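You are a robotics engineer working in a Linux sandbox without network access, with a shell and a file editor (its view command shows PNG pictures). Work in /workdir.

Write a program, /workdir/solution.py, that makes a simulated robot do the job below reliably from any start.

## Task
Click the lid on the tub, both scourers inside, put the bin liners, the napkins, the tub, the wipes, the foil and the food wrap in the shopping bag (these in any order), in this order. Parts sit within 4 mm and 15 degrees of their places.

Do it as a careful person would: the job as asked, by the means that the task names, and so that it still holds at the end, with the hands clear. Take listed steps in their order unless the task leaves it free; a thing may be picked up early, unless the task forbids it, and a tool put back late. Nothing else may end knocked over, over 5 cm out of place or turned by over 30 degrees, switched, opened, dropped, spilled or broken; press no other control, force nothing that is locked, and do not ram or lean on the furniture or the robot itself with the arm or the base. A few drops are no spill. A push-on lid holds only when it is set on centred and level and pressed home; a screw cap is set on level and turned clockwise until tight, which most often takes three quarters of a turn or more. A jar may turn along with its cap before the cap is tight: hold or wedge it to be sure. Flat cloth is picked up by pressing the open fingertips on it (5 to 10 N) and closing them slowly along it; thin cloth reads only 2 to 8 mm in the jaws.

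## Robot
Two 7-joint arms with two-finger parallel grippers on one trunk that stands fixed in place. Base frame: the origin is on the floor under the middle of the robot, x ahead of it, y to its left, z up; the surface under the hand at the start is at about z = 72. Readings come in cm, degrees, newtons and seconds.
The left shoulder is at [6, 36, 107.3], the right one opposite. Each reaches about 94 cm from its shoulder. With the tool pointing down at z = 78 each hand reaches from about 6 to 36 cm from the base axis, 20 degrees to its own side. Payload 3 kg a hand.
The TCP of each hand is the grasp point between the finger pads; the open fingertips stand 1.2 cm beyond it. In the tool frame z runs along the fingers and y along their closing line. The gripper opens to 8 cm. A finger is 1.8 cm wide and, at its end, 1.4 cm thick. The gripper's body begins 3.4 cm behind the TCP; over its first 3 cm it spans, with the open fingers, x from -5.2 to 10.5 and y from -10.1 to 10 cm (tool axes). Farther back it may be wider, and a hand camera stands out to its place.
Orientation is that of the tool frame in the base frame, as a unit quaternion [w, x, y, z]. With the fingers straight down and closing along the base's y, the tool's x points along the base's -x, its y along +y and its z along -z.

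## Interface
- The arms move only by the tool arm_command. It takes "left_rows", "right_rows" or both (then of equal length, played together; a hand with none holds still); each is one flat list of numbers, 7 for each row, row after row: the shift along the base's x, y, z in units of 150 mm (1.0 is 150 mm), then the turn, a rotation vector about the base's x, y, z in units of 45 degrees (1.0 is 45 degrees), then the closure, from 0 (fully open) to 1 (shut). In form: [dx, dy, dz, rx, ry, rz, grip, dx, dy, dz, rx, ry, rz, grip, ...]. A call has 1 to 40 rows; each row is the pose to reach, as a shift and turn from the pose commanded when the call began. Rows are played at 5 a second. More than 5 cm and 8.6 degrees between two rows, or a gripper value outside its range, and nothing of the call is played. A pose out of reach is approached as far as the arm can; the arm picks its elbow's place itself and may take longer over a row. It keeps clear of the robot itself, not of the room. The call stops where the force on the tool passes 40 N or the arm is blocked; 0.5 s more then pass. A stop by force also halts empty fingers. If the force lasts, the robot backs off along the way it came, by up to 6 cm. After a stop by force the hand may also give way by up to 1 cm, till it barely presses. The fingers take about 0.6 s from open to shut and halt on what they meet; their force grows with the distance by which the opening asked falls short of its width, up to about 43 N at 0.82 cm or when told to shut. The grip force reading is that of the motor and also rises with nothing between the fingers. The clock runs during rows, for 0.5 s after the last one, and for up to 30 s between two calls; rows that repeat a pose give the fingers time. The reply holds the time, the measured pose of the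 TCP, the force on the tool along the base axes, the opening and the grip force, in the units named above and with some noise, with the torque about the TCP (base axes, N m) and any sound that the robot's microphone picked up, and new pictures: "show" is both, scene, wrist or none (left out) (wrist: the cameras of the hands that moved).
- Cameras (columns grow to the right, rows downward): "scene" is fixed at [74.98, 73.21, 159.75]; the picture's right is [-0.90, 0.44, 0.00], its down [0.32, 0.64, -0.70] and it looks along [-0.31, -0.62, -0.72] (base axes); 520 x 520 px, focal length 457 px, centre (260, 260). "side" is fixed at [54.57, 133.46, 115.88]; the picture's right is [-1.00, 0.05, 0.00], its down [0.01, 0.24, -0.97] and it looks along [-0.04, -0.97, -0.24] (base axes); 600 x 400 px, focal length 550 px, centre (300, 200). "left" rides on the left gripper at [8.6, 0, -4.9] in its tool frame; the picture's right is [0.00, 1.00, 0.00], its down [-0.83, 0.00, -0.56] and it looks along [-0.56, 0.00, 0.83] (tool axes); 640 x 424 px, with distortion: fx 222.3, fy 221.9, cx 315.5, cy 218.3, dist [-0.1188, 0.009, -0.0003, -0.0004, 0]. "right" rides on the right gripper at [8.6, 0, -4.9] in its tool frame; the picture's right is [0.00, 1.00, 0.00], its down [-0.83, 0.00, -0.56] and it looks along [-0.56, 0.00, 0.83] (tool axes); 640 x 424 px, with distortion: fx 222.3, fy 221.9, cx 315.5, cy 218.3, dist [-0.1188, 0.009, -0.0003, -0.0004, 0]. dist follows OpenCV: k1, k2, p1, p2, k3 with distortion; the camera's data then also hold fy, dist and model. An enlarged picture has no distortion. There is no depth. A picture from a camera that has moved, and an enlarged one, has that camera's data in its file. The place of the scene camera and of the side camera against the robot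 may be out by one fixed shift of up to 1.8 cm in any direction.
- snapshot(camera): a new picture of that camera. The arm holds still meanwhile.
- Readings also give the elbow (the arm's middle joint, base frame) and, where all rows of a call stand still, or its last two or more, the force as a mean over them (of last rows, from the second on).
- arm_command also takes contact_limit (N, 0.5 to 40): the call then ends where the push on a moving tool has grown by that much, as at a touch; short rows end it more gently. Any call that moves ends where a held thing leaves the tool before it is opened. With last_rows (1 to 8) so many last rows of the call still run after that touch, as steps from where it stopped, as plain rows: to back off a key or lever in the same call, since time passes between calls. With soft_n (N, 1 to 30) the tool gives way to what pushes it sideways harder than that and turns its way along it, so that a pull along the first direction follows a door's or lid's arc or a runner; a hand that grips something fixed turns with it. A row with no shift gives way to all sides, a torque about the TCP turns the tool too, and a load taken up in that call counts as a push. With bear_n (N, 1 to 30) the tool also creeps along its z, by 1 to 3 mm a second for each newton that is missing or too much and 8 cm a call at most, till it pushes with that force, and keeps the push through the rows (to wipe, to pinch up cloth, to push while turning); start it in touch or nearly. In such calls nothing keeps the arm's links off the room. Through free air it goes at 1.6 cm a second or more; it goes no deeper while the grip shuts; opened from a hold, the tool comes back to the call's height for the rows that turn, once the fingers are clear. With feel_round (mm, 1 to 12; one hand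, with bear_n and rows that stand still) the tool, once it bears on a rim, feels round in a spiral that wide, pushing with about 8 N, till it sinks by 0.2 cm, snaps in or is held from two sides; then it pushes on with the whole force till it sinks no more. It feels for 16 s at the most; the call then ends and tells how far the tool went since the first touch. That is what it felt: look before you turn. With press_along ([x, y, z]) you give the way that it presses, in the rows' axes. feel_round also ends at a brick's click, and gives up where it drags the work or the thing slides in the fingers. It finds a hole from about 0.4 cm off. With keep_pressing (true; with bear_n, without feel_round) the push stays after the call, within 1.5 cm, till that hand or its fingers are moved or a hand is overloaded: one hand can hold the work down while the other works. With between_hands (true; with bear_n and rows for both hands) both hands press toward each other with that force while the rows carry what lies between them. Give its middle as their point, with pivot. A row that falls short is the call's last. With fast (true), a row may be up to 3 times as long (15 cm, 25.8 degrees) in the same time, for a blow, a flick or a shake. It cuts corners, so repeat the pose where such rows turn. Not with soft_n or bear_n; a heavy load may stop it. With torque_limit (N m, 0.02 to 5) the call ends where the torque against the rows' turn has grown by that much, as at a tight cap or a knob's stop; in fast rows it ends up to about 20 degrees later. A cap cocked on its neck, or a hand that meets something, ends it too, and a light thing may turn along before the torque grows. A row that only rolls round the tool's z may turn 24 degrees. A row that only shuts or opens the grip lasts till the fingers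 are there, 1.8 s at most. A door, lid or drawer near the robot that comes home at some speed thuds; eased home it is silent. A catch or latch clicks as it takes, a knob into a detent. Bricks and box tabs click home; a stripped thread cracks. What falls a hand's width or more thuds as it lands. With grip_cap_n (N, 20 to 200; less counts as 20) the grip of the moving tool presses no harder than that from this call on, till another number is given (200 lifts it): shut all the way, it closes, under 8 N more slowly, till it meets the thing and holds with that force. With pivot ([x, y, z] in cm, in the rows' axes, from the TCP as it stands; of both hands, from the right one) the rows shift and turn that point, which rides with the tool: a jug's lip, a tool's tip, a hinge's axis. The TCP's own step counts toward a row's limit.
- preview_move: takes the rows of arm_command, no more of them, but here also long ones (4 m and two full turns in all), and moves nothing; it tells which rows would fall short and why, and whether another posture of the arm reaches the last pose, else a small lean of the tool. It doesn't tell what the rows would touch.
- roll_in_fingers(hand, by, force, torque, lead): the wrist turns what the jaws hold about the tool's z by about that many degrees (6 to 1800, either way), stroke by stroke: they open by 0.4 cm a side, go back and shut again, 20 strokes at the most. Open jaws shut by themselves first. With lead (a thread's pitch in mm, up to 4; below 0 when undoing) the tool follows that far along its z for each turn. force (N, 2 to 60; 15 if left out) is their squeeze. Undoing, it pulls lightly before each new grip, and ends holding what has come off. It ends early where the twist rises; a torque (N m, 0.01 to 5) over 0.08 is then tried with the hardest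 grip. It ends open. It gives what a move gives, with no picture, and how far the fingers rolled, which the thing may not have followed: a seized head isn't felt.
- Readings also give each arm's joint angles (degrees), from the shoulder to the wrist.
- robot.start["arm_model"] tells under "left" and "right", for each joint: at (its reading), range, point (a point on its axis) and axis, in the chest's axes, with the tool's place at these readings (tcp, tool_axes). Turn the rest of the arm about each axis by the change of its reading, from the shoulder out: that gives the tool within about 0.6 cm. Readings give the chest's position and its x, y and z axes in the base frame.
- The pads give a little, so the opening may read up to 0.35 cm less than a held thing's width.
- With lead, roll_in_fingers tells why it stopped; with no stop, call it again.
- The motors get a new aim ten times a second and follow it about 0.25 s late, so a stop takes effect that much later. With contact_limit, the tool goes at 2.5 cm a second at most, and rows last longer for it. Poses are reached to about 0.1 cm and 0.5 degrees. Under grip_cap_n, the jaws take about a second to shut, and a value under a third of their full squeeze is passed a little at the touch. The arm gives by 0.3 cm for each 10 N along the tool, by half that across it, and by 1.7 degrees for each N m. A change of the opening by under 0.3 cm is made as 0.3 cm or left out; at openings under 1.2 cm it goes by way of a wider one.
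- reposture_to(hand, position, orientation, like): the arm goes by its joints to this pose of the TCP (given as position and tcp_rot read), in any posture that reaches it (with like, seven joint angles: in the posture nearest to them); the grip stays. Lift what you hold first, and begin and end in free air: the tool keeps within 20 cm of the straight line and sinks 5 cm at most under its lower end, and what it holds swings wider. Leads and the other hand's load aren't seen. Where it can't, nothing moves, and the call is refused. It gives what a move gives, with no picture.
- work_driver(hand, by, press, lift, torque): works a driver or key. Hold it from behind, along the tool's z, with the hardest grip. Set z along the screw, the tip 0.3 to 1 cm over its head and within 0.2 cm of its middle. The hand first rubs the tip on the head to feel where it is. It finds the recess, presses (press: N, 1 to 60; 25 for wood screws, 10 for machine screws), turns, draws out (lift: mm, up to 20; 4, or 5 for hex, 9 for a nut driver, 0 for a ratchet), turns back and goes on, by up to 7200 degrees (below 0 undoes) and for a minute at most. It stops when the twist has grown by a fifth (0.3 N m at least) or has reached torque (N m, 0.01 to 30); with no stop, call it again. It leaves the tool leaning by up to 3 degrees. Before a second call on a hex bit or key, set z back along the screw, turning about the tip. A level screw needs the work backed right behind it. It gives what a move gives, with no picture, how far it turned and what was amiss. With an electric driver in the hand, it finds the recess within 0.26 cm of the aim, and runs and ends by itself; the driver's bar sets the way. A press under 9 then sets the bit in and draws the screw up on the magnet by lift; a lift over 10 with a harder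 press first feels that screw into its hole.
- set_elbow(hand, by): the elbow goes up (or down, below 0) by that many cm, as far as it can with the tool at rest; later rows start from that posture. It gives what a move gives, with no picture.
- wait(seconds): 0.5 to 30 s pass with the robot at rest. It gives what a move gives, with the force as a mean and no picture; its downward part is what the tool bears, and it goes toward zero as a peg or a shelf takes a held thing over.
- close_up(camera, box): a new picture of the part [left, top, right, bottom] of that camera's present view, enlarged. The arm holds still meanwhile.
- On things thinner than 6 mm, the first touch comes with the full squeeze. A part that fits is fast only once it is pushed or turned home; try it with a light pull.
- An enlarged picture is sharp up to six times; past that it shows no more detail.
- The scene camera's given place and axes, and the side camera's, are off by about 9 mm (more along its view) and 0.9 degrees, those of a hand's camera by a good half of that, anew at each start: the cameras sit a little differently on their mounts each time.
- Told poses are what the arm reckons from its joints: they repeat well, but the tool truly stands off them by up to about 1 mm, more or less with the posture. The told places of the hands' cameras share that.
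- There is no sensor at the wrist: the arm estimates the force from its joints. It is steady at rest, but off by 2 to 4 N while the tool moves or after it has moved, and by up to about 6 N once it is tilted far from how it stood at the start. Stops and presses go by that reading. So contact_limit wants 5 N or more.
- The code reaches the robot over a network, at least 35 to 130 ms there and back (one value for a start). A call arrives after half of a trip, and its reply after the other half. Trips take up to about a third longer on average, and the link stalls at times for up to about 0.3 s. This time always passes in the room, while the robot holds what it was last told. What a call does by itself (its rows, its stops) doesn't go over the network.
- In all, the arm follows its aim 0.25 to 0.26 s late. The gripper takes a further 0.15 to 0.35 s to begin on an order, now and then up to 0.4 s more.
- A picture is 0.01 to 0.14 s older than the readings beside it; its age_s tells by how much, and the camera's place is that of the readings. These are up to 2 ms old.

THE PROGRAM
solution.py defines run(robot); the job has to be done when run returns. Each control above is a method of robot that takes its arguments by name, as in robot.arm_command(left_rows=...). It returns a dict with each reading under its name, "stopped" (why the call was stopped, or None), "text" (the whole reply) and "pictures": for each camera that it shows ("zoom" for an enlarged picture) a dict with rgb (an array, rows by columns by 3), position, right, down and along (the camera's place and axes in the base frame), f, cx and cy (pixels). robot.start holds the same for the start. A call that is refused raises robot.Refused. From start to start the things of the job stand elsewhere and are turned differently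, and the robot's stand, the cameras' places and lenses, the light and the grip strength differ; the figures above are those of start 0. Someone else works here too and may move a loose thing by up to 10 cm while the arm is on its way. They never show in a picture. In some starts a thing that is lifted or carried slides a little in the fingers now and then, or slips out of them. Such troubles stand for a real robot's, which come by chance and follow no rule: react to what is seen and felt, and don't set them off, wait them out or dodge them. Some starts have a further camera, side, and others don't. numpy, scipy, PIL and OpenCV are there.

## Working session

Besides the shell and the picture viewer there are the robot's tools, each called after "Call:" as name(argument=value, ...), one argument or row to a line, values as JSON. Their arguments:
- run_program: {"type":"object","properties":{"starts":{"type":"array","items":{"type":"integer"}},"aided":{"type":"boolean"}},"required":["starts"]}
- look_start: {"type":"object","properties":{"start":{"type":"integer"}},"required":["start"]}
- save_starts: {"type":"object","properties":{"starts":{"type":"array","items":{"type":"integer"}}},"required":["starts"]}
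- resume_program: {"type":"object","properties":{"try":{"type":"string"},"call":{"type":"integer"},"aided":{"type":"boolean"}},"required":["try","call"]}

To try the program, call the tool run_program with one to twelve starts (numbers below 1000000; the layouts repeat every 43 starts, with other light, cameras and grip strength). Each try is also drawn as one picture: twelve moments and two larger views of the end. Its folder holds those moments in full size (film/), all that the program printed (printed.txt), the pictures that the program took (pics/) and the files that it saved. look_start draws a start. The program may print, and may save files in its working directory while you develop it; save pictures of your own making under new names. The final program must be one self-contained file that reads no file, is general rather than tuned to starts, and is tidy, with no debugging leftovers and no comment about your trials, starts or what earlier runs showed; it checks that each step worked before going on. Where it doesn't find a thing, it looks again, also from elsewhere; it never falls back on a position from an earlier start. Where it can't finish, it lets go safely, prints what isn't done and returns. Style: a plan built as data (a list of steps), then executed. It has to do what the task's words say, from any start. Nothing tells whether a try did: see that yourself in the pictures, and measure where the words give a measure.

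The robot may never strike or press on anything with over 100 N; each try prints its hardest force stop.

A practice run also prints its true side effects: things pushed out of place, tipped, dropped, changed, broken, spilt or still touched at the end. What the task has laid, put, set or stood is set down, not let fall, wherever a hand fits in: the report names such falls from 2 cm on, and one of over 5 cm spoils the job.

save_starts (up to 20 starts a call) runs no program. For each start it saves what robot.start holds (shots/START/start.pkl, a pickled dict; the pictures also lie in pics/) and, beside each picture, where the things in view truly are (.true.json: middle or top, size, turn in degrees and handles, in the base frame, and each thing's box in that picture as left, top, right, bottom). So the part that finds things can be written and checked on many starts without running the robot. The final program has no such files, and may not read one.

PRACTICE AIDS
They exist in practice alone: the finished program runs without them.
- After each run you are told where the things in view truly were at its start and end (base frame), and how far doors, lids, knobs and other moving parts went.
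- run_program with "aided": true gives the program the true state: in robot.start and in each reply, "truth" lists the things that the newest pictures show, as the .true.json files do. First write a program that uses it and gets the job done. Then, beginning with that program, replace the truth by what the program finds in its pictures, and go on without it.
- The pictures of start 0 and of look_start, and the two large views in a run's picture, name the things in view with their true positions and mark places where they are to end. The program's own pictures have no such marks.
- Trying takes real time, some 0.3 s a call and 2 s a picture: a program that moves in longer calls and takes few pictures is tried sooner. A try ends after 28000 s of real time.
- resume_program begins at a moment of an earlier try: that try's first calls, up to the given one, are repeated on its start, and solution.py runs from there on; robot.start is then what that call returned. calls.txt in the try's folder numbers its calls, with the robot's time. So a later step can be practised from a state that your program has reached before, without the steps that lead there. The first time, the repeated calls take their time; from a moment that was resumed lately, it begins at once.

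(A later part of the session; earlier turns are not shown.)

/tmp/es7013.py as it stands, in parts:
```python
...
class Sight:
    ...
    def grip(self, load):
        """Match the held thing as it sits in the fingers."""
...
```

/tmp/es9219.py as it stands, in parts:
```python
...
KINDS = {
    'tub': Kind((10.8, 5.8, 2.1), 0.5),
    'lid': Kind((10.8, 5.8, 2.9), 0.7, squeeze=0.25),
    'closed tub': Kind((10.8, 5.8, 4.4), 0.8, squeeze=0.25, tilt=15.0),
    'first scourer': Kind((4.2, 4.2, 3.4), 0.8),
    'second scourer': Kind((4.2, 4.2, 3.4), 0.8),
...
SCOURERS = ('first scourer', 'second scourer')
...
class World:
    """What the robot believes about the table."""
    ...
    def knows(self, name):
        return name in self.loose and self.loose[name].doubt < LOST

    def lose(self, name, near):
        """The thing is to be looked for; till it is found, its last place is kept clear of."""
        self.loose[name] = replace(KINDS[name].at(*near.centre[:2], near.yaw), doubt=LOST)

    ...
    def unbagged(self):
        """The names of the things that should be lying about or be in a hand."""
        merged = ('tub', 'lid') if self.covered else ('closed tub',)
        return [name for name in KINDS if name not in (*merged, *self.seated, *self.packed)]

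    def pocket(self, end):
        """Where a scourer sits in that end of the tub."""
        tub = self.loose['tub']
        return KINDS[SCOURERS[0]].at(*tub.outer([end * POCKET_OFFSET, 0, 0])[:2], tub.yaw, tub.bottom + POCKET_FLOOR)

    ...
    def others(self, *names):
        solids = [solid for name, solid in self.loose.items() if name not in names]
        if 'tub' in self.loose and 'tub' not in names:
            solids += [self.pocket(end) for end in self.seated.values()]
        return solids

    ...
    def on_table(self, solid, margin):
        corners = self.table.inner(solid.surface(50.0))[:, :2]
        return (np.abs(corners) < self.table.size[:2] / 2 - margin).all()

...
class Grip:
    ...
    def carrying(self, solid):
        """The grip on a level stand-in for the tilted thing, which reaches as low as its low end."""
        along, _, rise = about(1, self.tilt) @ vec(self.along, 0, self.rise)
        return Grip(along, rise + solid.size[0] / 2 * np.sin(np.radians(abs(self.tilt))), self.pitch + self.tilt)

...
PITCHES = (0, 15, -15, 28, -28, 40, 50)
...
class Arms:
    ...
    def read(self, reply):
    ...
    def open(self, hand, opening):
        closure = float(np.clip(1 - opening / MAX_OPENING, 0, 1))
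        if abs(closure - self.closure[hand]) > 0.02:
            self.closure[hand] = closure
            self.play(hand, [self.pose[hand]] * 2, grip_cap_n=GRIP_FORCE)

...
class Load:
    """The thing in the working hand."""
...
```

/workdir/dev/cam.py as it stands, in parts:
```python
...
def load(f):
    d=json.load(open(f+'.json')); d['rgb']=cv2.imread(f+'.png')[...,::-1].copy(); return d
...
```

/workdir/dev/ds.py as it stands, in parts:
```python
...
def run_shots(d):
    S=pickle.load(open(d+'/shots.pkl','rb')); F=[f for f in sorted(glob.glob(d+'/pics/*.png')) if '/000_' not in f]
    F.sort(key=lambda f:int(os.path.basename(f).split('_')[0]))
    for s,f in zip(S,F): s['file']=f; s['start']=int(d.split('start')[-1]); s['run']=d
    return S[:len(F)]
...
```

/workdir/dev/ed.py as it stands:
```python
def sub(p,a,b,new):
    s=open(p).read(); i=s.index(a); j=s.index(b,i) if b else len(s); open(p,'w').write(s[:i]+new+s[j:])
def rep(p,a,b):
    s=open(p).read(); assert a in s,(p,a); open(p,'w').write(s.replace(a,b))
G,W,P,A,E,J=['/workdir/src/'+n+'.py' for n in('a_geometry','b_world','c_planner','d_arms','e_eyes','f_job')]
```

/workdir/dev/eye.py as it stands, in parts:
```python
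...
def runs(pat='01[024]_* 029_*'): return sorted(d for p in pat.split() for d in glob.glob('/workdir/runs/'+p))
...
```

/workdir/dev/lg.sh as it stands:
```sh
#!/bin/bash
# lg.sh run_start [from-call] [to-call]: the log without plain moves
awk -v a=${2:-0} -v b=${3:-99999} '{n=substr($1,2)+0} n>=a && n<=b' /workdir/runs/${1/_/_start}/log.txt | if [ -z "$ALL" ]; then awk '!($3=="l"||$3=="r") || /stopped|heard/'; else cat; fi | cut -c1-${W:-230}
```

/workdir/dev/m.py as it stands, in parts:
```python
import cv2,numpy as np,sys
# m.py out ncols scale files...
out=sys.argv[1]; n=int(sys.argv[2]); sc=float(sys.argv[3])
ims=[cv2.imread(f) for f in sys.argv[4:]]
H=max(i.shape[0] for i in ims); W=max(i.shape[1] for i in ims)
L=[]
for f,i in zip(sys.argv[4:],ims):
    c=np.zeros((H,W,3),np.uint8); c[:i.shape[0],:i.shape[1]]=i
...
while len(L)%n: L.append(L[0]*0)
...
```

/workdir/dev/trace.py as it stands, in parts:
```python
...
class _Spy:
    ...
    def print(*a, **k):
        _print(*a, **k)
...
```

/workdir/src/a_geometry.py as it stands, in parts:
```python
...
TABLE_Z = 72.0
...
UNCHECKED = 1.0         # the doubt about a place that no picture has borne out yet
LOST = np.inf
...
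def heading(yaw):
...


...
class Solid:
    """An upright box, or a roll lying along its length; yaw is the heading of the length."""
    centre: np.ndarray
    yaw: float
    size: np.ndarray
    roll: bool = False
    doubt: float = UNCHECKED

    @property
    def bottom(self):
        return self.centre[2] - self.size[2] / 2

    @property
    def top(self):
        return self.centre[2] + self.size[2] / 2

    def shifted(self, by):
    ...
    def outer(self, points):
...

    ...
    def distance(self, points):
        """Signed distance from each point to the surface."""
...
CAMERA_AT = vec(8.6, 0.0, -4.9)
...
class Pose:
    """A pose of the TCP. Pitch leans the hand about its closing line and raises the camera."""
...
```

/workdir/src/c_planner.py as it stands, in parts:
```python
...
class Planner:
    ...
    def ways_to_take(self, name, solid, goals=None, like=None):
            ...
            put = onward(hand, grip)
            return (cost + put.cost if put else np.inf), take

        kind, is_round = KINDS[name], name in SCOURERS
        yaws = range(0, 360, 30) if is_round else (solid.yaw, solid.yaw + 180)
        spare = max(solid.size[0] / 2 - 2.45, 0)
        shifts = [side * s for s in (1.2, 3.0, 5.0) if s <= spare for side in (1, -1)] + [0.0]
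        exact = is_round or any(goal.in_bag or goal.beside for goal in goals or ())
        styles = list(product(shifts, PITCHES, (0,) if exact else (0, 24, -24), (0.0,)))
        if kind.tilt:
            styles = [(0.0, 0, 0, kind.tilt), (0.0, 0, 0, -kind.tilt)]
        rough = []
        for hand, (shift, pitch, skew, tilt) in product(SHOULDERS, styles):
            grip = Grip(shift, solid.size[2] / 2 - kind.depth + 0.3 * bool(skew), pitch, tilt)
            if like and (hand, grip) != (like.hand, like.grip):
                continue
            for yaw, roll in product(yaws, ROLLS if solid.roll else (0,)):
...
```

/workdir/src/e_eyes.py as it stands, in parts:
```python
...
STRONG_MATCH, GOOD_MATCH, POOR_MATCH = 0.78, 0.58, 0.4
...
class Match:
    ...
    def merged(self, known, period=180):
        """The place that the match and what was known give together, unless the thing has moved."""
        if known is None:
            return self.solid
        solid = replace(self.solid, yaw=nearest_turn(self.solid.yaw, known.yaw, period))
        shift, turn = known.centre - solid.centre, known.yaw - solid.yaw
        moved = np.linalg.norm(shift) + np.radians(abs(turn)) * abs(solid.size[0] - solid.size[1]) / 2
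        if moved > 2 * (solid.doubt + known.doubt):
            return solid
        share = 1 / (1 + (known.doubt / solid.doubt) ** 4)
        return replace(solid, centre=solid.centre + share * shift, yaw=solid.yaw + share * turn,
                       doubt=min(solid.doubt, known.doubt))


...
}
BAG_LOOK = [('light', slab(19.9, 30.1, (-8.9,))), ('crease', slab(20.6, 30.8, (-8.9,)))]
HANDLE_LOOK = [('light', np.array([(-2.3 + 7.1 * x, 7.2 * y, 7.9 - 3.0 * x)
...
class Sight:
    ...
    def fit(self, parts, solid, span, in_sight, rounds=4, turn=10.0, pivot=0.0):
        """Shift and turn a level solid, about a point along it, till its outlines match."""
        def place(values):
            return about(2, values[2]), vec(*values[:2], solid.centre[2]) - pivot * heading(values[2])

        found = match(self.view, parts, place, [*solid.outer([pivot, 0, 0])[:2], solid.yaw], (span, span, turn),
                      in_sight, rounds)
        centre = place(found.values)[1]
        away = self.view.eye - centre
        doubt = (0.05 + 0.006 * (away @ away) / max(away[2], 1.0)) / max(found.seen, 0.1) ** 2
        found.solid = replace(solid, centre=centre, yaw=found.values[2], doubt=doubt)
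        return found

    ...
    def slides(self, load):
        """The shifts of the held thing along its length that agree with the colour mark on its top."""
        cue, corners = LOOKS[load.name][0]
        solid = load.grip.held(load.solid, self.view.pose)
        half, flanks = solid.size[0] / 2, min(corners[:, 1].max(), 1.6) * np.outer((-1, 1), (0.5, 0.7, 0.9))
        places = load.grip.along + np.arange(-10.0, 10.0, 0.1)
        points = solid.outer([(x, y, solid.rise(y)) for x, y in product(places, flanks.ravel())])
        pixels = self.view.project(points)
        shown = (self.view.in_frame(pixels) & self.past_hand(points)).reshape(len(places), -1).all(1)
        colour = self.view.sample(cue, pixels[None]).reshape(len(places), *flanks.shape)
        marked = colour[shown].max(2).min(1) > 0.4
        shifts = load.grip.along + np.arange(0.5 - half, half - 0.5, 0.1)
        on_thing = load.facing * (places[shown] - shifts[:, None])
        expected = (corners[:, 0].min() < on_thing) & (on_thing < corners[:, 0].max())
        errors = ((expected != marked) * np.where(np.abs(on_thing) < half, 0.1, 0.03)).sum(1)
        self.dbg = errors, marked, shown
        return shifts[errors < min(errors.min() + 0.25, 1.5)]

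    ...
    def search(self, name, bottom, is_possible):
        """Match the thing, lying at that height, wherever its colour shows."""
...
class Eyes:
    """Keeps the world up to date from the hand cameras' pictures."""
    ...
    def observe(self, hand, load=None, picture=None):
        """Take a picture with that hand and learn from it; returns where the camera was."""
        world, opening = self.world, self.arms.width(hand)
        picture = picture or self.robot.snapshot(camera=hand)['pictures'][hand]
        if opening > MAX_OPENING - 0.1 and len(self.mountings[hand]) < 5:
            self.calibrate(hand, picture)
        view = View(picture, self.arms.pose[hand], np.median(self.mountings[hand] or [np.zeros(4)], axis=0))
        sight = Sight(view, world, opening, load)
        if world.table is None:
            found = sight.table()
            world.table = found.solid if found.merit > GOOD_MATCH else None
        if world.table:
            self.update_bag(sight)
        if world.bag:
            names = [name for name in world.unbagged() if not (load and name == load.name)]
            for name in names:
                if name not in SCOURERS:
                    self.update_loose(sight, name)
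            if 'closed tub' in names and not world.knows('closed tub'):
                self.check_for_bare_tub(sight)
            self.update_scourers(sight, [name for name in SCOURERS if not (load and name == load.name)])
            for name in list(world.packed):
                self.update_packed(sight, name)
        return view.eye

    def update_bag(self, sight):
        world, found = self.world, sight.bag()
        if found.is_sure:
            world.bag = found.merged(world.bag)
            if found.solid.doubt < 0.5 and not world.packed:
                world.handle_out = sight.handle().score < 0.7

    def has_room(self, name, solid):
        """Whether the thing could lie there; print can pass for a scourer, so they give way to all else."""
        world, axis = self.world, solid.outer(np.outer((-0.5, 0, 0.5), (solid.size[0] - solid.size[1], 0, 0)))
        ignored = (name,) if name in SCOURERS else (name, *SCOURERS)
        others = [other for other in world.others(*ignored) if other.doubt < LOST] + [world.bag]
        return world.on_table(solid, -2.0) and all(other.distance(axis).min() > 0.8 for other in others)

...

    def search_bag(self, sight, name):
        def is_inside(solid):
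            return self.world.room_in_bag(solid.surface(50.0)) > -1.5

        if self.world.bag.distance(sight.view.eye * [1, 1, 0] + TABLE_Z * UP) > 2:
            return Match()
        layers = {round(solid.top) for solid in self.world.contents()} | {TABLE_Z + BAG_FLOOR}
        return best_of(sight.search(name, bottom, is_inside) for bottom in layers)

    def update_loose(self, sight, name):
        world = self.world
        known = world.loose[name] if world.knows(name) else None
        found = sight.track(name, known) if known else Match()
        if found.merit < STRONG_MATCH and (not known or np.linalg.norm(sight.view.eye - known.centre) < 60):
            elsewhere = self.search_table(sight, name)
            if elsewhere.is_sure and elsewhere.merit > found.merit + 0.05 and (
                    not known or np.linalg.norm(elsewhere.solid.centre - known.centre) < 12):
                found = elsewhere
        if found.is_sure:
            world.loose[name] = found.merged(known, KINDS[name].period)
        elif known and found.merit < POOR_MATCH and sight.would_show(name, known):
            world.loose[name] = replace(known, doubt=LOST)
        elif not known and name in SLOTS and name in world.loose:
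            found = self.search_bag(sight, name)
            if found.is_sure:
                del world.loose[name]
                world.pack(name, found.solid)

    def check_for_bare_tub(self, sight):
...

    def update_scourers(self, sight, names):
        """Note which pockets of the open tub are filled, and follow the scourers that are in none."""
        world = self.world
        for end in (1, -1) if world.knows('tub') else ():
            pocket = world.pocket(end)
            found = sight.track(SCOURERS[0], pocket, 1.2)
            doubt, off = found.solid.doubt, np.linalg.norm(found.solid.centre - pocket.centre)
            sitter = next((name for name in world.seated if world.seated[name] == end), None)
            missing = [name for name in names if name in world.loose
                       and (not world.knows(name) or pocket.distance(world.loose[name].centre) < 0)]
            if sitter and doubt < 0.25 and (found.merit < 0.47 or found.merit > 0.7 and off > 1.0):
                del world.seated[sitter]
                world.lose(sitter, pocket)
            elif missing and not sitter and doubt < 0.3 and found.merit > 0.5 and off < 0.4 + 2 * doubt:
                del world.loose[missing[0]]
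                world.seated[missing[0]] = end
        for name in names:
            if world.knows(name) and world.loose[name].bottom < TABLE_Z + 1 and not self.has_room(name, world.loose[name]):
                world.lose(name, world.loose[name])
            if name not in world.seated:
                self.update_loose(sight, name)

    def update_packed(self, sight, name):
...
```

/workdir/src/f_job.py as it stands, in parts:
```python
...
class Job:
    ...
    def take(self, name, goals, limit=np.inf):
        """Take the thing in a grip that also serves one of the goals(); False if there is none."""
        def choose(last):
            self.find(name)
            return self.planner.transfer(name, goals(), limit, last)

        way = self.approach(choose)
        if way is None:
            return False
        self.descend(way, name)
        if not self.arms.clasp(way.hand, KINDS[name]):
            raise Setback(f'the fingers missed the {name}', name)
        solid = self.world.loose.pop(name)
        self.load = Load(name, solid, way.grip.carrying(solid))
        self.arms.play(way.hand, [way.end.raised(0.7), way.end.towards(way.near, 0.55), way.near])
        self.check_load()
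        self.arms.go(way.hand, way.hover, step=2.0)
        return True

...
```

```bash
cd /workdir; cat > /tmp/e1.py <<'E'
exec(open('/workdir/dev/ed.py').read())
rep(G,"""    doubt: float = UNCHECKED
""","""    doubt: float = UNCHECKED
    proof: float = 1.0      # the merit of the best match that has shown it to be there
""")
rep(E,"        self.dbg = errors, marked, shown\n","")
rep(E,"doubt=min(solid.doubt, known.doubt))","doubt=min(solid.doubt, known.doubt), proof=max(solid.proof, known.proof))")
rep(E,"yaw=found.values[2], doubt=doubt)","yaw=found.values[2], doubt=doubt, proof=found.merit)")
sub(E,"        if world.bag:\n            names","        return view.eye",'''        if load and load.name in MARKED:
            self.update_grip(sight, load)
        if world.bag:
            self.update_things(sight, load and load.name)
''')
sub(E,"    def has_room(self, name, solid):","    def search_bag",'''    def update_grip(self, sight, load):
        shifts = sight.slides(load)
        if len(shifts) and np.abs(shifts).min() > 0.8:
            load.grip = replace(load.grip, along=load.grip.along - np.median(shifts))

    def update_things(self, sight, held):
        world = self.world
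        names = [name for name in world.unbagged() if name != held]
        for name in sorted(names, key=lambda name: -KINDS[name].size[0]):
            if name not in SCOURERS:
                self.update_loose(sight, name)
        if 'closed tub' in names and not world.knows('closed tub'):
            self.check_for_bare_tub(sight)
        self.update_scourers(sight, [name for name in SCOURERS if name != held])
        for name, solid in list(world.loose.items()):
            if world.knows(name) and solid.bottom < TABLE_Z + 1 and not self.has_room(name, solid, solid.proof):
                world.lose(name, solid)
        for name in list(world.packed):
            self.update_packed(sight, name)

    def has_room(self, name, solid, proof):
        """Whether the thing could lie there. One thing can pass for part of another, so the
        better proof counts; scourers, which print resembles, give way to all else."""
        world, axis = self.world, solid.outer(np.outer((-0.5, 0, 0.5), (solid.size[0] - solid.size[1], 0, 0)))
        rivals = [other for other in world.others(name, *SCOURERS * (name not in SCOURERS))
                  if other.doubt < LOST and (name in SCOURERS or other.proof >= proof)]
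        return world.on_table(solid, -2.0) and all(other.distance(axis).min() > 0.8 for other in rivals + [world.bag])

    def search_table(self, sight, name):
        def is_on_tub(solid):
            return world.loose['tub'].distance(solid.centre) < 2.0 and all(
                world.pocket(end).distance(solid.centre) > 1.0 for end in world.seated.values())

        world = self.world
        found = sight.search(name, TABLE_Z, lambda solid: self.has_room(name, solid, min(solid.proof, STRONG_MATCH)))
        if name in SCOURERS and world.knows('tub') and not world.knows(name) and not found.is_sure:
            found = sight.search(name, world.loose['tub'].top - 0.5, is_on_tub)
        return found

''')
sub(E,"        if found.merit < STRONG_MATCH and (not known or","        if found.is_sure:\n            world.loose[name] =",'''        unproven = not known or known.proof < STRONG_MATCH
        if found.merit < STRONG_MATCH and (unproven or np.linalg.norm(sight.view.eye - known.centre) < 60):
            elsewhere = self.search_table(sight, name)
            if elsewhere.is_sure and elsewhere.merit > found.merit + 0.05 and (
                    not known or elsewhere.merit > known.proof + 0.1
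                    or np.linalg.norm(elsewhere.solid.centre - known.centre) < 12):
                found = elsewhere
''')
rep(E,"""            if world.knows(name) and world.loose[name].bottom < TABLE_Z + 1 and not self.has_room(name, world.loose[name]):
                world.lose(name, world.loose[name])
""","")
rep(E,"BAG_LOOK = ","MARKED = ('lid', 'foil', 'food wrap')       # things whose first outline is a mark on their top\nBAG_LOOK = ")
rep(P,"        styles = list(product(shifts, PITCHES, ","        pitches = [pitch for pitch in PITCHES if pitch >= 0 or solid.size[0] / 2 < CAMERA_AT[0]]\n        styles = list(product(shifts, pitches, ")
rep(J,"self.load = Load(name, solid, way.grip.carrying(solid))","self.load = Load(name, solid, way.grip.carrying(solid), np.sign(heading(solid.yaw) @ heading(way.end.yaw)))")
E
python3 /tmp/e1.py
cat > /tmp/rp.py <<'E'
# replay the survey pictures of runs with a fresh world
NOVIS=1
exec(open('/workdir/dev/vis.py').read())
from collections import defaultdict
class FA:
    def width(s,h): return s.w
PR=defaultdict(list)
for d in runs(sys.argv[1]):
    try: ss=run_shots(d)
    except Exception as e: continue
    ss=[s for s in ss if s['step'].startswith('survey')][:int(os.environ.get('N',4))]
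    w=World(); a=FA(); e=Eyes(None,w,a); w.table=Solid(**ss[0]['table']); T={}; t0=time.time()
    for s in ss:
        for t in s['truth'] or []: T[(t['name'],round(t['centre'][0]/3),round(t['centre'][1]/3))]=t
    for s in ss:
        a.w=7.; a.pose={s['hand']:Pose(**s['pose'])}; e.mountings[s['hand']]=[s['mount']]; e.observe(s['hand'],None,pic(s))
        out=[]
        for n,x in w.loose.items():
            if x.doubt==LOST: continue
            key={'lid':'tub lid','first scourer':'steel scourer','second scourer':'steel scourer'}.get(n,n)
            er=min([np.linalg.norm((x.centre-t['centre'])[:2]) for t in T.values() if t['name']==key],default=0)
            if er>1.3: out.append(f'{n} e{er:.1f} p{x.proof:.2f}')
            elif s is ss[-1]: PR[key].append(x.proof)
        if out: print(d[-12:],s['n'],out)
    miss=[n for n in w.unbagged() if not w.knows(n)]
    if miss: print(d[-12:],len(ss),'missing',miss,round(time.time()-t0))
for k,v in PR.items(): print(k,np.percentile(v,[0,10,50,100]))
E
export OMP_NUM_THREADS=1; python3 /tmp/rp.py '04[01]_* 045_*' > /tmp/o1 & python3 /tmp/rp.py '042_*' > /tmp/o2; wait; cat /tmp/o1 /tmp/o2
```

```text
s/040_start3 4 ['second scourer e83.6 p0.60']
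s/040_start3 4 missing ['second scourer', 'napkins'] 4
s/040_start8 2 missing ['tub', 'lid', 'first scourer', 'second scourer', 'bin liners', 'napkins', 'wipes', 'foil', 'food wrap'] 1
s/041_start1 2 missing ['tub', 'lid', 'first scourer', 'second scourer', 'bin liners', 'napkins', 'wipes', 'foil', 'food wrap'] 1
s/041_start3 4 ['second scourer e83.7 p0.62']
s/041_start3 4 missing ['second scourer', 'napkins'] 4
s/041_start4 4 ['second scourer e26.6 p0.58']
s/041_start4 8 ['second scourer e26.6 p0.58']
s/041_start5 4 ['second scourer e50.4 p0.64']
/045_start15 2 missing ['tub', 'lid', 'first scourer', 'second scourer', 'bin liners', 'napkins', 'wipes', 'foil', 'food wrap'] 1
/045_start18 4 ['second scourer e58.2 p0.58']
/045_start18 4 missing ['napkins'] 3
/045_start20 4 ['bin liners e1.4 p0.89']
/045_start20 7 ['bin liners e1.4 p0.89']
/045_start21 4 ['second scourer e54.4 p0.59']
/045_start21 4 missing ['tub'] 3
/045_start23 4 missing ['tub', 'lid', 'first scourer', 'second scourer', 'bin liners', 'napkins', 'wipes', 'foil', 'food wrap'] 2
foil [0.88 0.92 0.93 0.96]
food wrap [0.79 0.85 0.9  0.92]
wipes [0.78 0.85 0.91 0.94]
napkins [0.69 0.74 0.78 0.85]
tub [0.89 0.9  0.93 0.95]
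tub lid [0.84 0.86 0.92 0.93]
bin liners [0.76 0.84 0.91 1.  ]
steel scourer [0.64 0.74 0.81 0.9 ]
/042_start11 4 missing ['napkins'] 4
/042_start14 4 missing ['tub', 'lid', 'first scourer', 'second scourer', 'bin liners', 'napkins', 'wipes', 'foil', 'food wrap'] 2
/042_start15 2 missing ['tub', 'lid', 'first scourer', 'second scourer', 'bin liners', 'napkins', 'wipes', 'foil', 'food wrap'] 1
/042_start16 4 missing ['second scourer'] 4
s/042_start7 4 ['second scourer e62.0 p0.58']
napkins [0.7  0.73 0.8  0.88]
tub [0.91 0.92 0.95 0.95]
tub lid [0.85 0.88 0.91 0.94]
bin liners [0.81 0.83 0.87 0.99]
foil [0.89 0.91 0.94 0.97]
food wrap [0.83 0.84 0.89 0.93]
wipes [0.73 0.85 0.92 0.94]
steel scourer [0.66 0.71 0.81 0.9 ]
```

```bash
cd /workdir; ALL=1 W=200 dev/lg.sh 045_21 278 303; for r in 9 19 20 15; do n=$(grep -a "PRINT Setback" runs/045_start$r/log.txt | head -1 | sed 's/#\([0-9]*\).*/\1/'); echo == $r; ALL=1 W=200 dev/lg.sh 045_$r $((n-5)) $((n+3)); done
```

```text
#278 t=364.3 r 1 [54.7, -42.85, 81.25] F [0.8, 2.1, 0.7] w 7.98 ff 0.3 
#279 t=365.4 r 3 [54.65, -42.91, 77.56] F [1.2, 1.4, 0.6] w 7.98 ff 0.1 
#280 t=368.4 r 12 [54.7, -42.89, 74.04] F [0.0, 2.0, 0.9] w 7.98 ff 0.1 {'contact_limit': 8}
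#281 t=370.5 r 2 [54.7, -42.9, 73.99] F [0.3, 1.5, 1.4] w 6.28 ff 0.0 
#282 t=371.9 r 2 [54.69, -42.87, 74.0] F [0.0, 1.2, 2.2] w 4.6 ff 5.8  stopped in row 2 (right hand): the held thing left the tool; the commanded pose is now the measured one
#283 t=373.4 r 2 [54.69, -42.88, 74.01] F [0.1, 1.4, 1.4] w 4.69 ff 1.1 
#283 t=373.4 PRINT Setback: the fingers missed the wipes
#283 t=373.4 ===== recover []
#284 t=374.7 r 2 [54.69, -42.88, 74.01] F [0.3, 1.4, 1.4] w 8.0 ff 0.0 
#285 t=377.7 r 12 [54.67, -42.96, 97.98] F [0.0, 1.7, 1.1] w 8.0 ff 0.0 
#286 t=377.7 seen 0.7s wipes (54.7,-42.9,95) d0.25 e0.18  
#286 t=377.7 ===== put_in_bag ['wipes']
#288 t=377.7 transfer 0.4s wipes right c1.2 [ 54.7 -42.9  74. ] y-85 p0 r0 o8.0 0.0 step[0. 0.]
#289 t=379.7 r 1 [54.77, -42.93, 98.04] F [0.3, 1.9, 1.2] w 8.0 ff 0.0 
#290 t=379.7 seen 0.4s   
#292 t=379.7 transfer 0.0s wipes right c1.2 [ 54.7 -42.9  74. ] y-84 p0 r0 o8.0 0.0 step[0. 0.]
#293 t=382.1 r 6 [54.65, -42.87, 81.19] F [-0.1, 2.1, 1.5] w 8.0 ff 0.1 
#294 t=382.1 seen 0.4s wipes (54.6,-42.9,95) d0.16 e0.13  
#296 t=382.1 transfer 0.0s wipes right c1.1 [ 54.6 -42.9  74. ] y-85 p0 r0 o8.0 0.0 step[0. 0.]
#297 t=383.4 r 1 [54.58, -42.93, 81.15] F [0.0, 1.6, 0.9] w 8.0 ff 0.0 
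#298 t=384.6 r 3 [54.61, -42.95, 77.65] F [0.5, 2.2, 1.4] w 8.0 ff 0.1 
#299 t=387.6 r 12 [54.59, -42.93, 74.0] F [0.1, 0.9, 0.7] w 8.0 ff 0.1 {'contact_limit': 8}
#300 t=389.8 r 2 [54.58, -42.92, 74.0] F [0.0, 1.9, 1.3] w 6.3 ff 0.0 
#301 t=391.2 r 2 [54.59, -42.92, 73.99] F [0.2, 2.0, 1.2] w 4.67 ff 1.6 
#302 t=392.3 r 3 [54.52, -42.92, 77.55] F [0.3, 0.4, 0.1] w 4.67 ff 1.4 
#303 t=393.5 r 3 [54.54, -42.95, 81.22] F [1.8, 2.0, 0.0] w 4.67 ff 1.4 
== 9
#289 t=402.2 r 1 [66.81, -30.43, 81.2] F [2.5, 1.2, 0.9] w 7.99 ff 0.2 
#290 t=403.4 r 3 [66.85, -30.36, 77.56] F [1.5, 2.1, 2.6] w 7.99 ff 0.0 
#291 t=406.4 r 12 [66.79, -30.42, 73.94] F [2.2, 0.8, 1.5] w 7.99 ff 0.1 {'contact_limit': 8}
#292 t=407.8 r 2 [66.8, -30.41, 73.95] F [2.2, 0.8, 1.2] w 6.4 ff 0.0 
#293 t=409.2 r 2 [66.81, -30.43, 73.94] F [2.4, 0.6, 1.2] w 4.03 ff 6.3  stopped in row 2 (right hand): the held thing left the tool; the commanded pose is now the measured one
#294 t=410.2 r 2 [66.8, -30.42, 73.95] F [2.2, 0.8, 1.6] w 4.74 ff 0.6 
#294 t=410.2 PRINT Setback: the fingers missed the wipes
#294 t=410.2 ===== recover []
#295 t=411.6 r 2 [66.8, -30.42, 73.94] F [2.3, 0.7, 1.2] w 7.99 ff 0.0 
#296 t=414.6 r 12 [66.79, -30.44, 98.06] F [0.8, -0.7, 1.4] w 7.99 ff 0.1 
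#297 t=414.6 seen 0.3s wipes (66.7,-30.3,-5) d0.24 e0.30  
#297 t=414.6 ===== put_in_bag ['wipes']
== 19
#78 t=91.3 l 2 [57.4, 39.86, 81.35] F [0.1, 0.4, 0.5] w 7.99 ff 0.0 
#79 t=92.5 l 3 [57.36, 39.83, 77.87] F [-2.1, -0.1, 0.9] w 7.99 ff 0.1 
#80 t=95.5 l 12 [57.38, 39.85, 74.18] F [-1.6, -1.6, 0.8] w 7.99 ff 0.0 {'contact_limit': 8}
#81 t=97.2 l 2 [57.38, 39.85, 74.18] F [-1.5, -1.6, 0.6] w 6.3 ff 0.0 
#82 t=98.9 l 2 [57.39, 39.85, 74.22] F [-1.7, -2.3, 1.3] w 5.26 ff 29.1  stopped in row 2 (left hand): the held thing left the tool; the commanded pose is now the measured one
#83 t=100.5 l 2 [57.39, 39.86, 74.22] F [-2.1, -2.6, 1.2] w 5.51 ff 0.0 
#83 t=100.5 PRINT Setback: the fingers missed the lid
#83 t=100.5 ===== recover []
#84 t=101.7 l 2 [57.39, 39.86, 74.22] F [-2.0, -2.5, 1.2] w 7.99 ff 0.0 
#85 t=104.6 l 12 [57.39, 39.75, 97.94] F [-1.0, -1.1, 0.7] w 7.99 ff 0.1 
#86 t=104.6 seen 0.7s lid (57.2,39.8,140) d0.24 e0.26 {'first scourer': 1, 'second scourer': -1} 
#86 t=104.6 ===== set_lid_on []
== 20
#21 t=28.1 transfer 0.2s tub left c0.5 [53.2 21.2 73.6] y18 p0 r0 o8.0 1.2 step[0. 0.]
#22 t=31.1 l 1 [53.2, 21.25, 80.84] F [0.2, 0.1, 1.3] w 8.0 ff 0.1 
#23 t=32.3 l 3 [53.22, 21.14, 77.23] F [0.4, 0.6, 0.9] w 8.0 ff 0.1 
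#24 t=35.3 l 12 [53.15, 21.19, 73.57] F [2.4, 0.2, 0.8] w 8.0 ff 0.1 {'contact_limit': 8}
#25 t=39.3 l 4 [53.15, 21.2, 73.57] F [2.4, 0.3, 0.7] w 0.0 ff 0.0 
#25 t=39.3 PRINT Setback: the fingers missed the tub
#25 t=39.3 ===== recover []
#26 t=41.3 l 2 [53.15, 21.2, 73.57] F [2.2, 0.1, 0.9] w 7.95 ff 0.0 
#27 t=44.3 l 12 [53.21, 21.22, 97.98] F [1.0, -0.7, 0.0] w 7.95 ff 0.1 
#28 t=44.3 seen 1.0s first sc (34.5,35.4,-2) d0.30 e0.17; tub (45.8,28.5,16) d0.25 e0.13  
#28 t=44.3 ===== seat_scourer [1]
== 15
#0 t=0 ===== survey []
#0 t=0 seen 1.0s table (72.4,-4.4,-0) d0.63  
#0 t=0 seen 3.1s lid (54.8,35.0,2) d0.72; napkins (84.7,-22.3,40) d0.63; wipes (90.7,-37.8,167) d0.56; foil (50.6,-36.8,83) d0.35; food wra (59.3,-32.8,268) d0.34; bag (61.6,-4.4,-0) d0.30  
#1 t=0 viewpoint 0.0s right [ 60.7 -37.4 112.1] y0 p0 r0
#2 t=6.8 l 10 [31.97, 48.02, 133.95] F [1.8, 0.7, 0.0] w 7.99 ff 0.1 
#3 t=8.4 r 5 [60.61, -37.39, 112.14] F [0.5, 0.8, 0.4] w 7.99 ff 0.1 
```

```bash
cd /workdir; python3 - <<'E'
import glob,re
from collections import defaultdict
R=defaultdict(list)
for f in sorted(glob.glob('runs/04[0-5]_*/log.txt')):
    L=open(f,errors='ignore').read().split('\n'); name=None
    for i,l in enumerate(L):
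        m=re.search(r'transfer [\d.]+s (.*?) (left|right)',l)
        if m: name=m[1]
        if name in('lid','wipes','napkins','closed tub') and "'contact_limit': 8" in l and ' ff 0.' in l and 'transfer' in ' '.join(L[i-4:i]):
            seq=[re.search(r' w ([\d.]+) ff ([\d.]+)',x) for x in L[i+2:i+6]]
            R[name].append(f.split('/')[1][1:].replace('start','')+' '+' '.join(f'{m[1]}/{m[2]}' for m in seq if m))
for k,v in R.items():
    print(k)
    for i in range(0,len(v),3): print('   ',' | '.join(x.ljust(44) for x in v[i:i+3]))
E
```

```text
lid
    40_0 5.64/4.9 5.64/4.6 5.64/5.2              | 40_8 5.64/6.3 5.64/6.3 5.64/6.7              | 41_1 5.63/5.7 5.63/5.6 5.63/5.5             
    41_2 5.62/5.0 5.62/5.1 5.62/4.4              | 41_3 5.66/4.3 5.66/3.5 5.66/4.2              | 41_4 5.66/5.2 5.66/4.6 5.66/4.5             
    41_5 5.63/6.5 5.63/6.9 5.63/6.9              | 41_6 5.71/5.1 5.71/4.3 5.71/4.6              | 42_10 5.66/5.3 5.66/6.2 5.66/5.8            
    42_11 5.68/2.8 5.68/2.9 5.68/3.1             | 42_12 5.71/4.3 5.71/4.9 5.71/5.0             | 42_13 5.67/3.8 5.71/0.1                     
    42_13 5.67/4.5 5.65/4.6 5.65/4.1             | 42_14 5.3/23.0 5.3/23.0 5.3/22.6 5.3/22.8    | 42_15 5.64/4.6 5.64/4.7 5.64/4.8            
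    42_16 5.28/28.7 5.64/5.4 5.64/5.3 5.64/5.7   | 42_17 5.71/4.6 5.71/4.2 5.71/4.8             | 42_7 5.71/2.9 5.71/2.8 5.71/3.1             
    42_9 6.1/17.7 6.1/16.9 6.1/17.2              | 45_10 5.67/5.2 5.67/6.1 5.67/5.7             | 45_15 5.37/20.1 5.67/3.8 5.7/4.4 5.7/4.3    
    45_16 5.28/28.9 5.28/28.2 5.61/6.1 5.61/5.9  | 45_19 5.26/29.1 5.51/0.0                     | 45_19 5.62/6.4 5.62/6.6 5.62/6.5            
    45_20 5.63/3.4 5.65/4.9 5.65/4.9 5.65/5.0    | 45_21 5.38/22.8 5.38/23.3 5.38/22.8 5.38/22.9 | 45_22 5.59/6.6 5.59/7.0 5.59/7.4            
    45_23 5.65/5.6 5.65/5.3 5.65/4.8             | 45_9 6.33/0.6 5.99/14.1 5.99/13.7 5.99/13.3  | 45_9 5.66/4.4 5.66/4.4 5.66/4.6             
closed tub
    40_0 5.81/12.5 5.81/12.4 5.81/12.3           | 40_8 5.81/9.7 5.81/9.8 5.81/9.4              | 41_1 5.8/9.3 5.8/9.1 5.8/8.9                
    41_2 5.81/16.0 5.81/15.8 5.81/15.3           | 41_3 5.79/10.5 5.79/10.8 5.79/10.8           | 41_4 5.81/9.5 5.81/8.9 5.81/9.1             
    41_5 5.8/11.7 5.8/12.3 5.8/12.5              | 41_6 5.81/8.2 5.53/0.1                       | 41_6 5.81/8.4 5.81/8.6 5.81/8.4             
    42_10 5.81/10.5 5.81/10.7 5.81/10.0          | 42_11 5.8/7.6 5.8/6.9 5.8/7.3                | 42_12 5.81/6.8 5.81/5.9 5.81/6.1            
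    42_13 5.8/8.4 5.8/9.0 5.8/9.1                | 42_14 5.8/12.7 5.8/12.9 5.8/12.7             | 42_15 5.81/8.3 5.81/8.0 5.81/8.5            
    42_16 5.79/16.0 5.79/16.3 5.79/16.0          | 42_17 5.81/10.3 5.81/11.0 5.81/10.7          | 42_7 5.8/6.5 5.8/6.8 5.8/6.6                
    42_7 5.81/6.4 5.81/6.5 5.81/6.6              | 42_9 5.81/9.8 5.81/10.1 5.81/9.8             | 45_10 5.8/8.3 5.8/8.7 5.8/8.4               
    45_15 5.81/7.6 5.81/8.1 5.81/7.4             | 45_16 5.82/16.2 5.82/16.7 5.82/16.6          | 45_19 5.8/16.8 5.8/16.6 5.8/16.4            
    45_20 5.8/13.7 5.8/13.6 5.8/13.4             | 45_21 5.8/11.6 5.8/11.1 5.8/11.6             | 45_22 5.81/12.2 5.81/12.9 5.81/12.9         
    45_23 5.8/10.0 5.8/9.5 5.8/9.4               | 45_9 5.81/10.1 5.81/10.0 5.81/9.8           
napkins
    40_0 4.39/2.7 4.39/2.5 4.39/2.9 4.39/2.8     | 40_8 4.32/3.6 4.31/3.0 4.31/2.7 4.31/2.5     | 41_1 4.42/2.9 4.42/2.7 4.39/3.0 4.39/2.5    
    41_2 4.33/2.9 4.33/3.2 4.33/2.9              | 41_3 4.43/2.8 4.43/2.4 4.43/2.8              | 41_3 4.39/3.3 4.37/2.5 4.37/2.6             
    41_4 4.44/3.1 4.44/2.6 4.44/3.3              | 41_5 4.44/2.9 4.44/2.4 4.44/2.6              | 41_6 4.51/2.9 4.51/3.1 4.51/2.6             
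    42_10 4.42/3.2 4.42/3.2 4.42/3.4             | 42_11 4.47/3.1 4.47/2.8 4.47/2.9             | 42_11 4.41/3.1 4.38/2.6 4.38/2.6            
    42_12 4.51/2.9 4.51/2.8 4.51/2.1             | 42_13 4.53/3.1 4.52/2.7 4.51/2.2             | 42_14 4.35/3.0 4.33/2.9 4.33/2.6 4.33/2.2   
    42_15 4.4/3.1 4.4/2.7 4.4/3.3                | 42_16 4.23/2.9 4.23/2.8 4.23/2.1             | 42_16 4.35/3.0 4.32/3.3 4.32/2.9            
    42_17 4.41/3.0 4.41/3.6 4.41/2.9             | 42_17 4.41/2.6 4.41/3.0 4.41/3.1             | 42_7 4.52/2.8 4.52/2.3 4.51/2.5             
    42_9 4.4/3.2 4.4/3.2 4.37/3.3 4.37/3.1       | 42_9 4.4/2.7 4.4/2.9 4.4/2.7 4.4/3.5         | 45_10 4.42/2.9 4.42/2.5 4.42/3.4 4.42/3.0   
    45_15 4.4/3.2 4.4/3.3 4.4/2.5                | 45_16 4.29/3.5 4.29/3.1 4.29/3.6             | 45_16 4.26/4.2 4.23/3.4 4.23/3.6            
    45_19 4.36/3.1 4.36/2.7 4.36/3.0 4.36/2.4    | 45_20 4.32/3.5 4.32/2.9 4.32/3.0 4.32/3.0    | 45_21 4.28/2.9 4.28/3.2 4.28/2.4            
    45_22 4.37/3.4 4.37/3.4 4.37/2.9             | 45_22 4.42/3.4 4.42/2.6 4.42/3.1 4.42/2.8    | 45_23 4.43/3.5 4.43/2.8 4.43/2.5 4.43/2.7   
    45_9 4.4/2.9 4.4/2.7 4.4/2.9 4.4/3.0         | 45_9 4.29/3.1 4.25/2.7 4.25/2.5             
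wipes
    40_0 4.77/4.4 4.75/4.4 4.73/3.1              | 40_8 4.82/4.4 4.81/3.9 4.81/4.4              | 41_1 4.71/4.3 4.71/4.5 4.69/3.7 4.69/4.0    
    41_2 4.75/4.2 4.75/4.5 4.75/3.5              | 41_3 4.77/4.1 4.77/3.7 4.77/4.1              | 41_4 4.77/3.9 4.74/4.6 4.74/4.4             
    41_5 4.74/4.4 4.71/4.3 4.71/4.5 4.71/4.7     | 41_6 4.79/5.0 4.79/3.7 4.79/3.7              | 42_10 4.06/6.4 4.56/2.3 4.56/2.1 4.56/2.0   
    42_11 4.84/3.6 4.84/3.9 4.84/4.0 4.84/3.9    | 42_12 4.83/4.1 4.79/3.9 4.79/3.4             | 42_13 4.81/4.6 4.79/4.0 4.79/4.0            
    42_14 4.69/5.2 4.69/4.2 4.67/4.3 4.67/3.9    | 42_15 4.02/7.2 4.72/1.6 4.72/1.4 4.72/1.0    | 42_15 4.75/3.0 4.75/2.8 4.72/3.2            
    42_17 4.76/4.3 4.76/3.3 4.72/3.5             | 42_7 4.89/3.9 4.88/3.5 4.88/3.7              | 42_9 4.77/4.4 4.77/3.8 4.77/4.3             
    45_10 4.79/4.0 4.76/3.9 4.75/3.9             | 45_15 4.72/4.2 4.7/3.7 4.7/3.9 4.7/4.5       | 45_16 4.71/5.3 4.68/4.9 4.68/4.2 4.68/3.7   
    45_19 4.72/4.8 4.72/4.1 4.68/4.3 4.68/3.4    | 45_20 4.84/4.4 4.81/4.2 4.81/4.2             | 45_21 4.6/5.8 4.69/1.1                      
    45_21 4.67/1.6 4.67/1.4 4.67/1.4             | 45_22 4.7/4.5 4.7/4.9 4.7/4.8 4.7/4.3        | 45_23 4.75/3.9 4.75/4.4 4.75/4.0            
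    45_9 4.03/6.3 4.74/0.6                       | 45_9 4.66/1.8 4.66/1.9 4.66/1.9             
```

```bash
cd /workdir; dev/lg.sh 045_23 174 400 | grep -v "transfer\|preview" | cut -c1-170; P=runs/045_start23/pics; python3 dev/m.py /tmp/a.png 4 0.6 $(ls $P/*_left.png $P/*_right.png | sort | tail -20)
```

```text
#174 t=232.4 seen 0.9s @food wr (47.7,-15.8,39) d0.24 e0.20  
#174 t=232.4 ===== put_in_bag ['bin liners']
#180 t=249.1 seen 0.3s bin line (68.6,1.1,81) d0.24 e0.15  
#184 t=251.7 seen 1.2s bin line (68.7,1.1,81) d0.17 e0.15  
#194 t=264.5 placement 0.1s bin liners left c1.5 [44.1 -0.8 75.5] y-136 p0 r-20 o5.9 0.0 step[ 0.4 -1.2]
#197 t=268.5 seen 0.2s   
#198 t=268.5 placement 0.1s bin liners left c1.4 [44.1 -0.8 75.5] y-136 p0 r-20 o5.9 0.0 step[ 0.4 -1.2]
#201 t=275.6 l 10 [44.14, -0.91, 75.18] F [0.8, 1.3, -0.7] w 5.11 ff 18.3 {'contact_limit': 8} stopped in row 10 (left hand): the force on the tool changed by as much as 
#206 t=281.1 seen 0.2s @bin lin (44.0,-0.7,43) d0.23 e0.30  
#206 t=281.1 ===== put_in_bag ['foil']
#213 t=292.4 seen 0.4s napkins (62.8,-32.4,33) d0.31 e0.18; wipes (61.0,-52.9,82) d0.30 e0.11; foil (36.0,-36.6,88) d0.24 e0.19  
#217 t=294.8 seen 0.7s   
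#227 t=308.2 placement 0.0s foil right c0.4 [46.8 -7.9 75.6] y42 p0 r0 o4.9 0.0 step[0. 0.]
#230 t=312.6 seen 0.4s   
#231 t=312.6 placement 0.0s foil right c0.3 [46.8 -7.9 75.6] y42 p0 r0 o4.9 0.0 step[0. 0.]
#234 t=319.7 r 10 [46.81, -7.82, 75.4] F [-0.2, 0.3, 3.9] w 4.1 ff 18.4 {'contact_limit': 8} stopped in row 10 (right hand): the force on the tool changed by as much as w
#239 t=325.4 seen 0.2s @bin lin (44.0,-0.9,43) d0.23 e0.23; @foil (46.8,-8.0,42) d0.23 e0.16  
#239 t=325.4 ===== put_in_bag ['wipes']
#244 t=330.9 seen 0.4s napkins (62.8,-32.3,34) d0.31 e0.25; wipes (61.2,-52.9,82) d0.24 e0.22  
#248 t=333.4 seen 0.4s wipes (61.1,-52.9,82) d0.16 e0.15  
#258 t=344.8 placement 0.0s wipes right c1.1 [ 47.6 -13.4  78.5] y-10 p0 r0 o6.6 0.0 step[-0.1  0.7]
#261 t=350.4 seen 0.1s @bin lin (43.9,-0.9,45) d0.23 e0.17  
#262 t=350.4 placement 0.0s wipes right c0.8 [ 47.6 -13.4  78.5] y-10 p0 r0 o6.6 0.0 step[-0.1  0.7]
#270 t=362.7 seen 0.1s @wipes (47.5,-13.3,171) d0.21 e0.14  
#270 t=362.7 ===== put_in_bag ['napkins']
#275 t=367.2 seen 0.5s napkins (62.8,-32.3,35) d0.24 e0.20  
#279 t=369.8 seen 0.5s napkins (62.7,-32.3,35) d0.16 e0.15  
#287 t=380.7 r 3 [65.22, -30.6, 77.99] F [-0.4, 0.2, 0.2] w 4.43 ff 2.8  stopped in row 3 (right hand): the held thing left the tool; the commanded pose is now the measur
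#290 t=383.3 placement 0.0s napkins right c2.9 [47.9 -5.3 79.3] y180 p15 r0 o6.3 3.0 step[-1.2 -1. ]
#293 t=390.2 seen 0.5s   
#294 t=390.2 placement 0.0s napkins right c2.5 [47.9 -5.3 79.3] y180 p15 r0 o6.3 3.0 step[-1.2 -1. ]
#302 t=402.8 seen 0.2s @bin lin (44.0,-0.9,43) d0.23 e0.22; @wipes (47.5,-13.0,170) d0.21 e0.24; @napkins (50.8,-5.3,-0) d0.21 e0.12  
#302 t=402.8 ===== put_in_bag ['closed tub']
#310 t=416.3 seen 0.1s   
#314 t=418.5 seen 0.1s   
#324 t=429.4 placement 0.0s closed tub left c0.4 [47.7 -9.9 85.6] y-135 p15 r0 o6.5 0.36 step[-0.2  0.1]
#327 t=436.6 seen 0.6s   
#328 t=436.6 placement 0.0s closed tub left c0.1 [47.7 -9.9 85.6] y-135 p15 r0 o6.5 0.36 step[-0.2  0.1]
#336 t=446.8 seen 0.1s @closed  (48.9,-9.5,39) d0.19 e0.50  
#336 t=446.8 ===== withdraw []
#337 t=451.8 PRINT Done.
```

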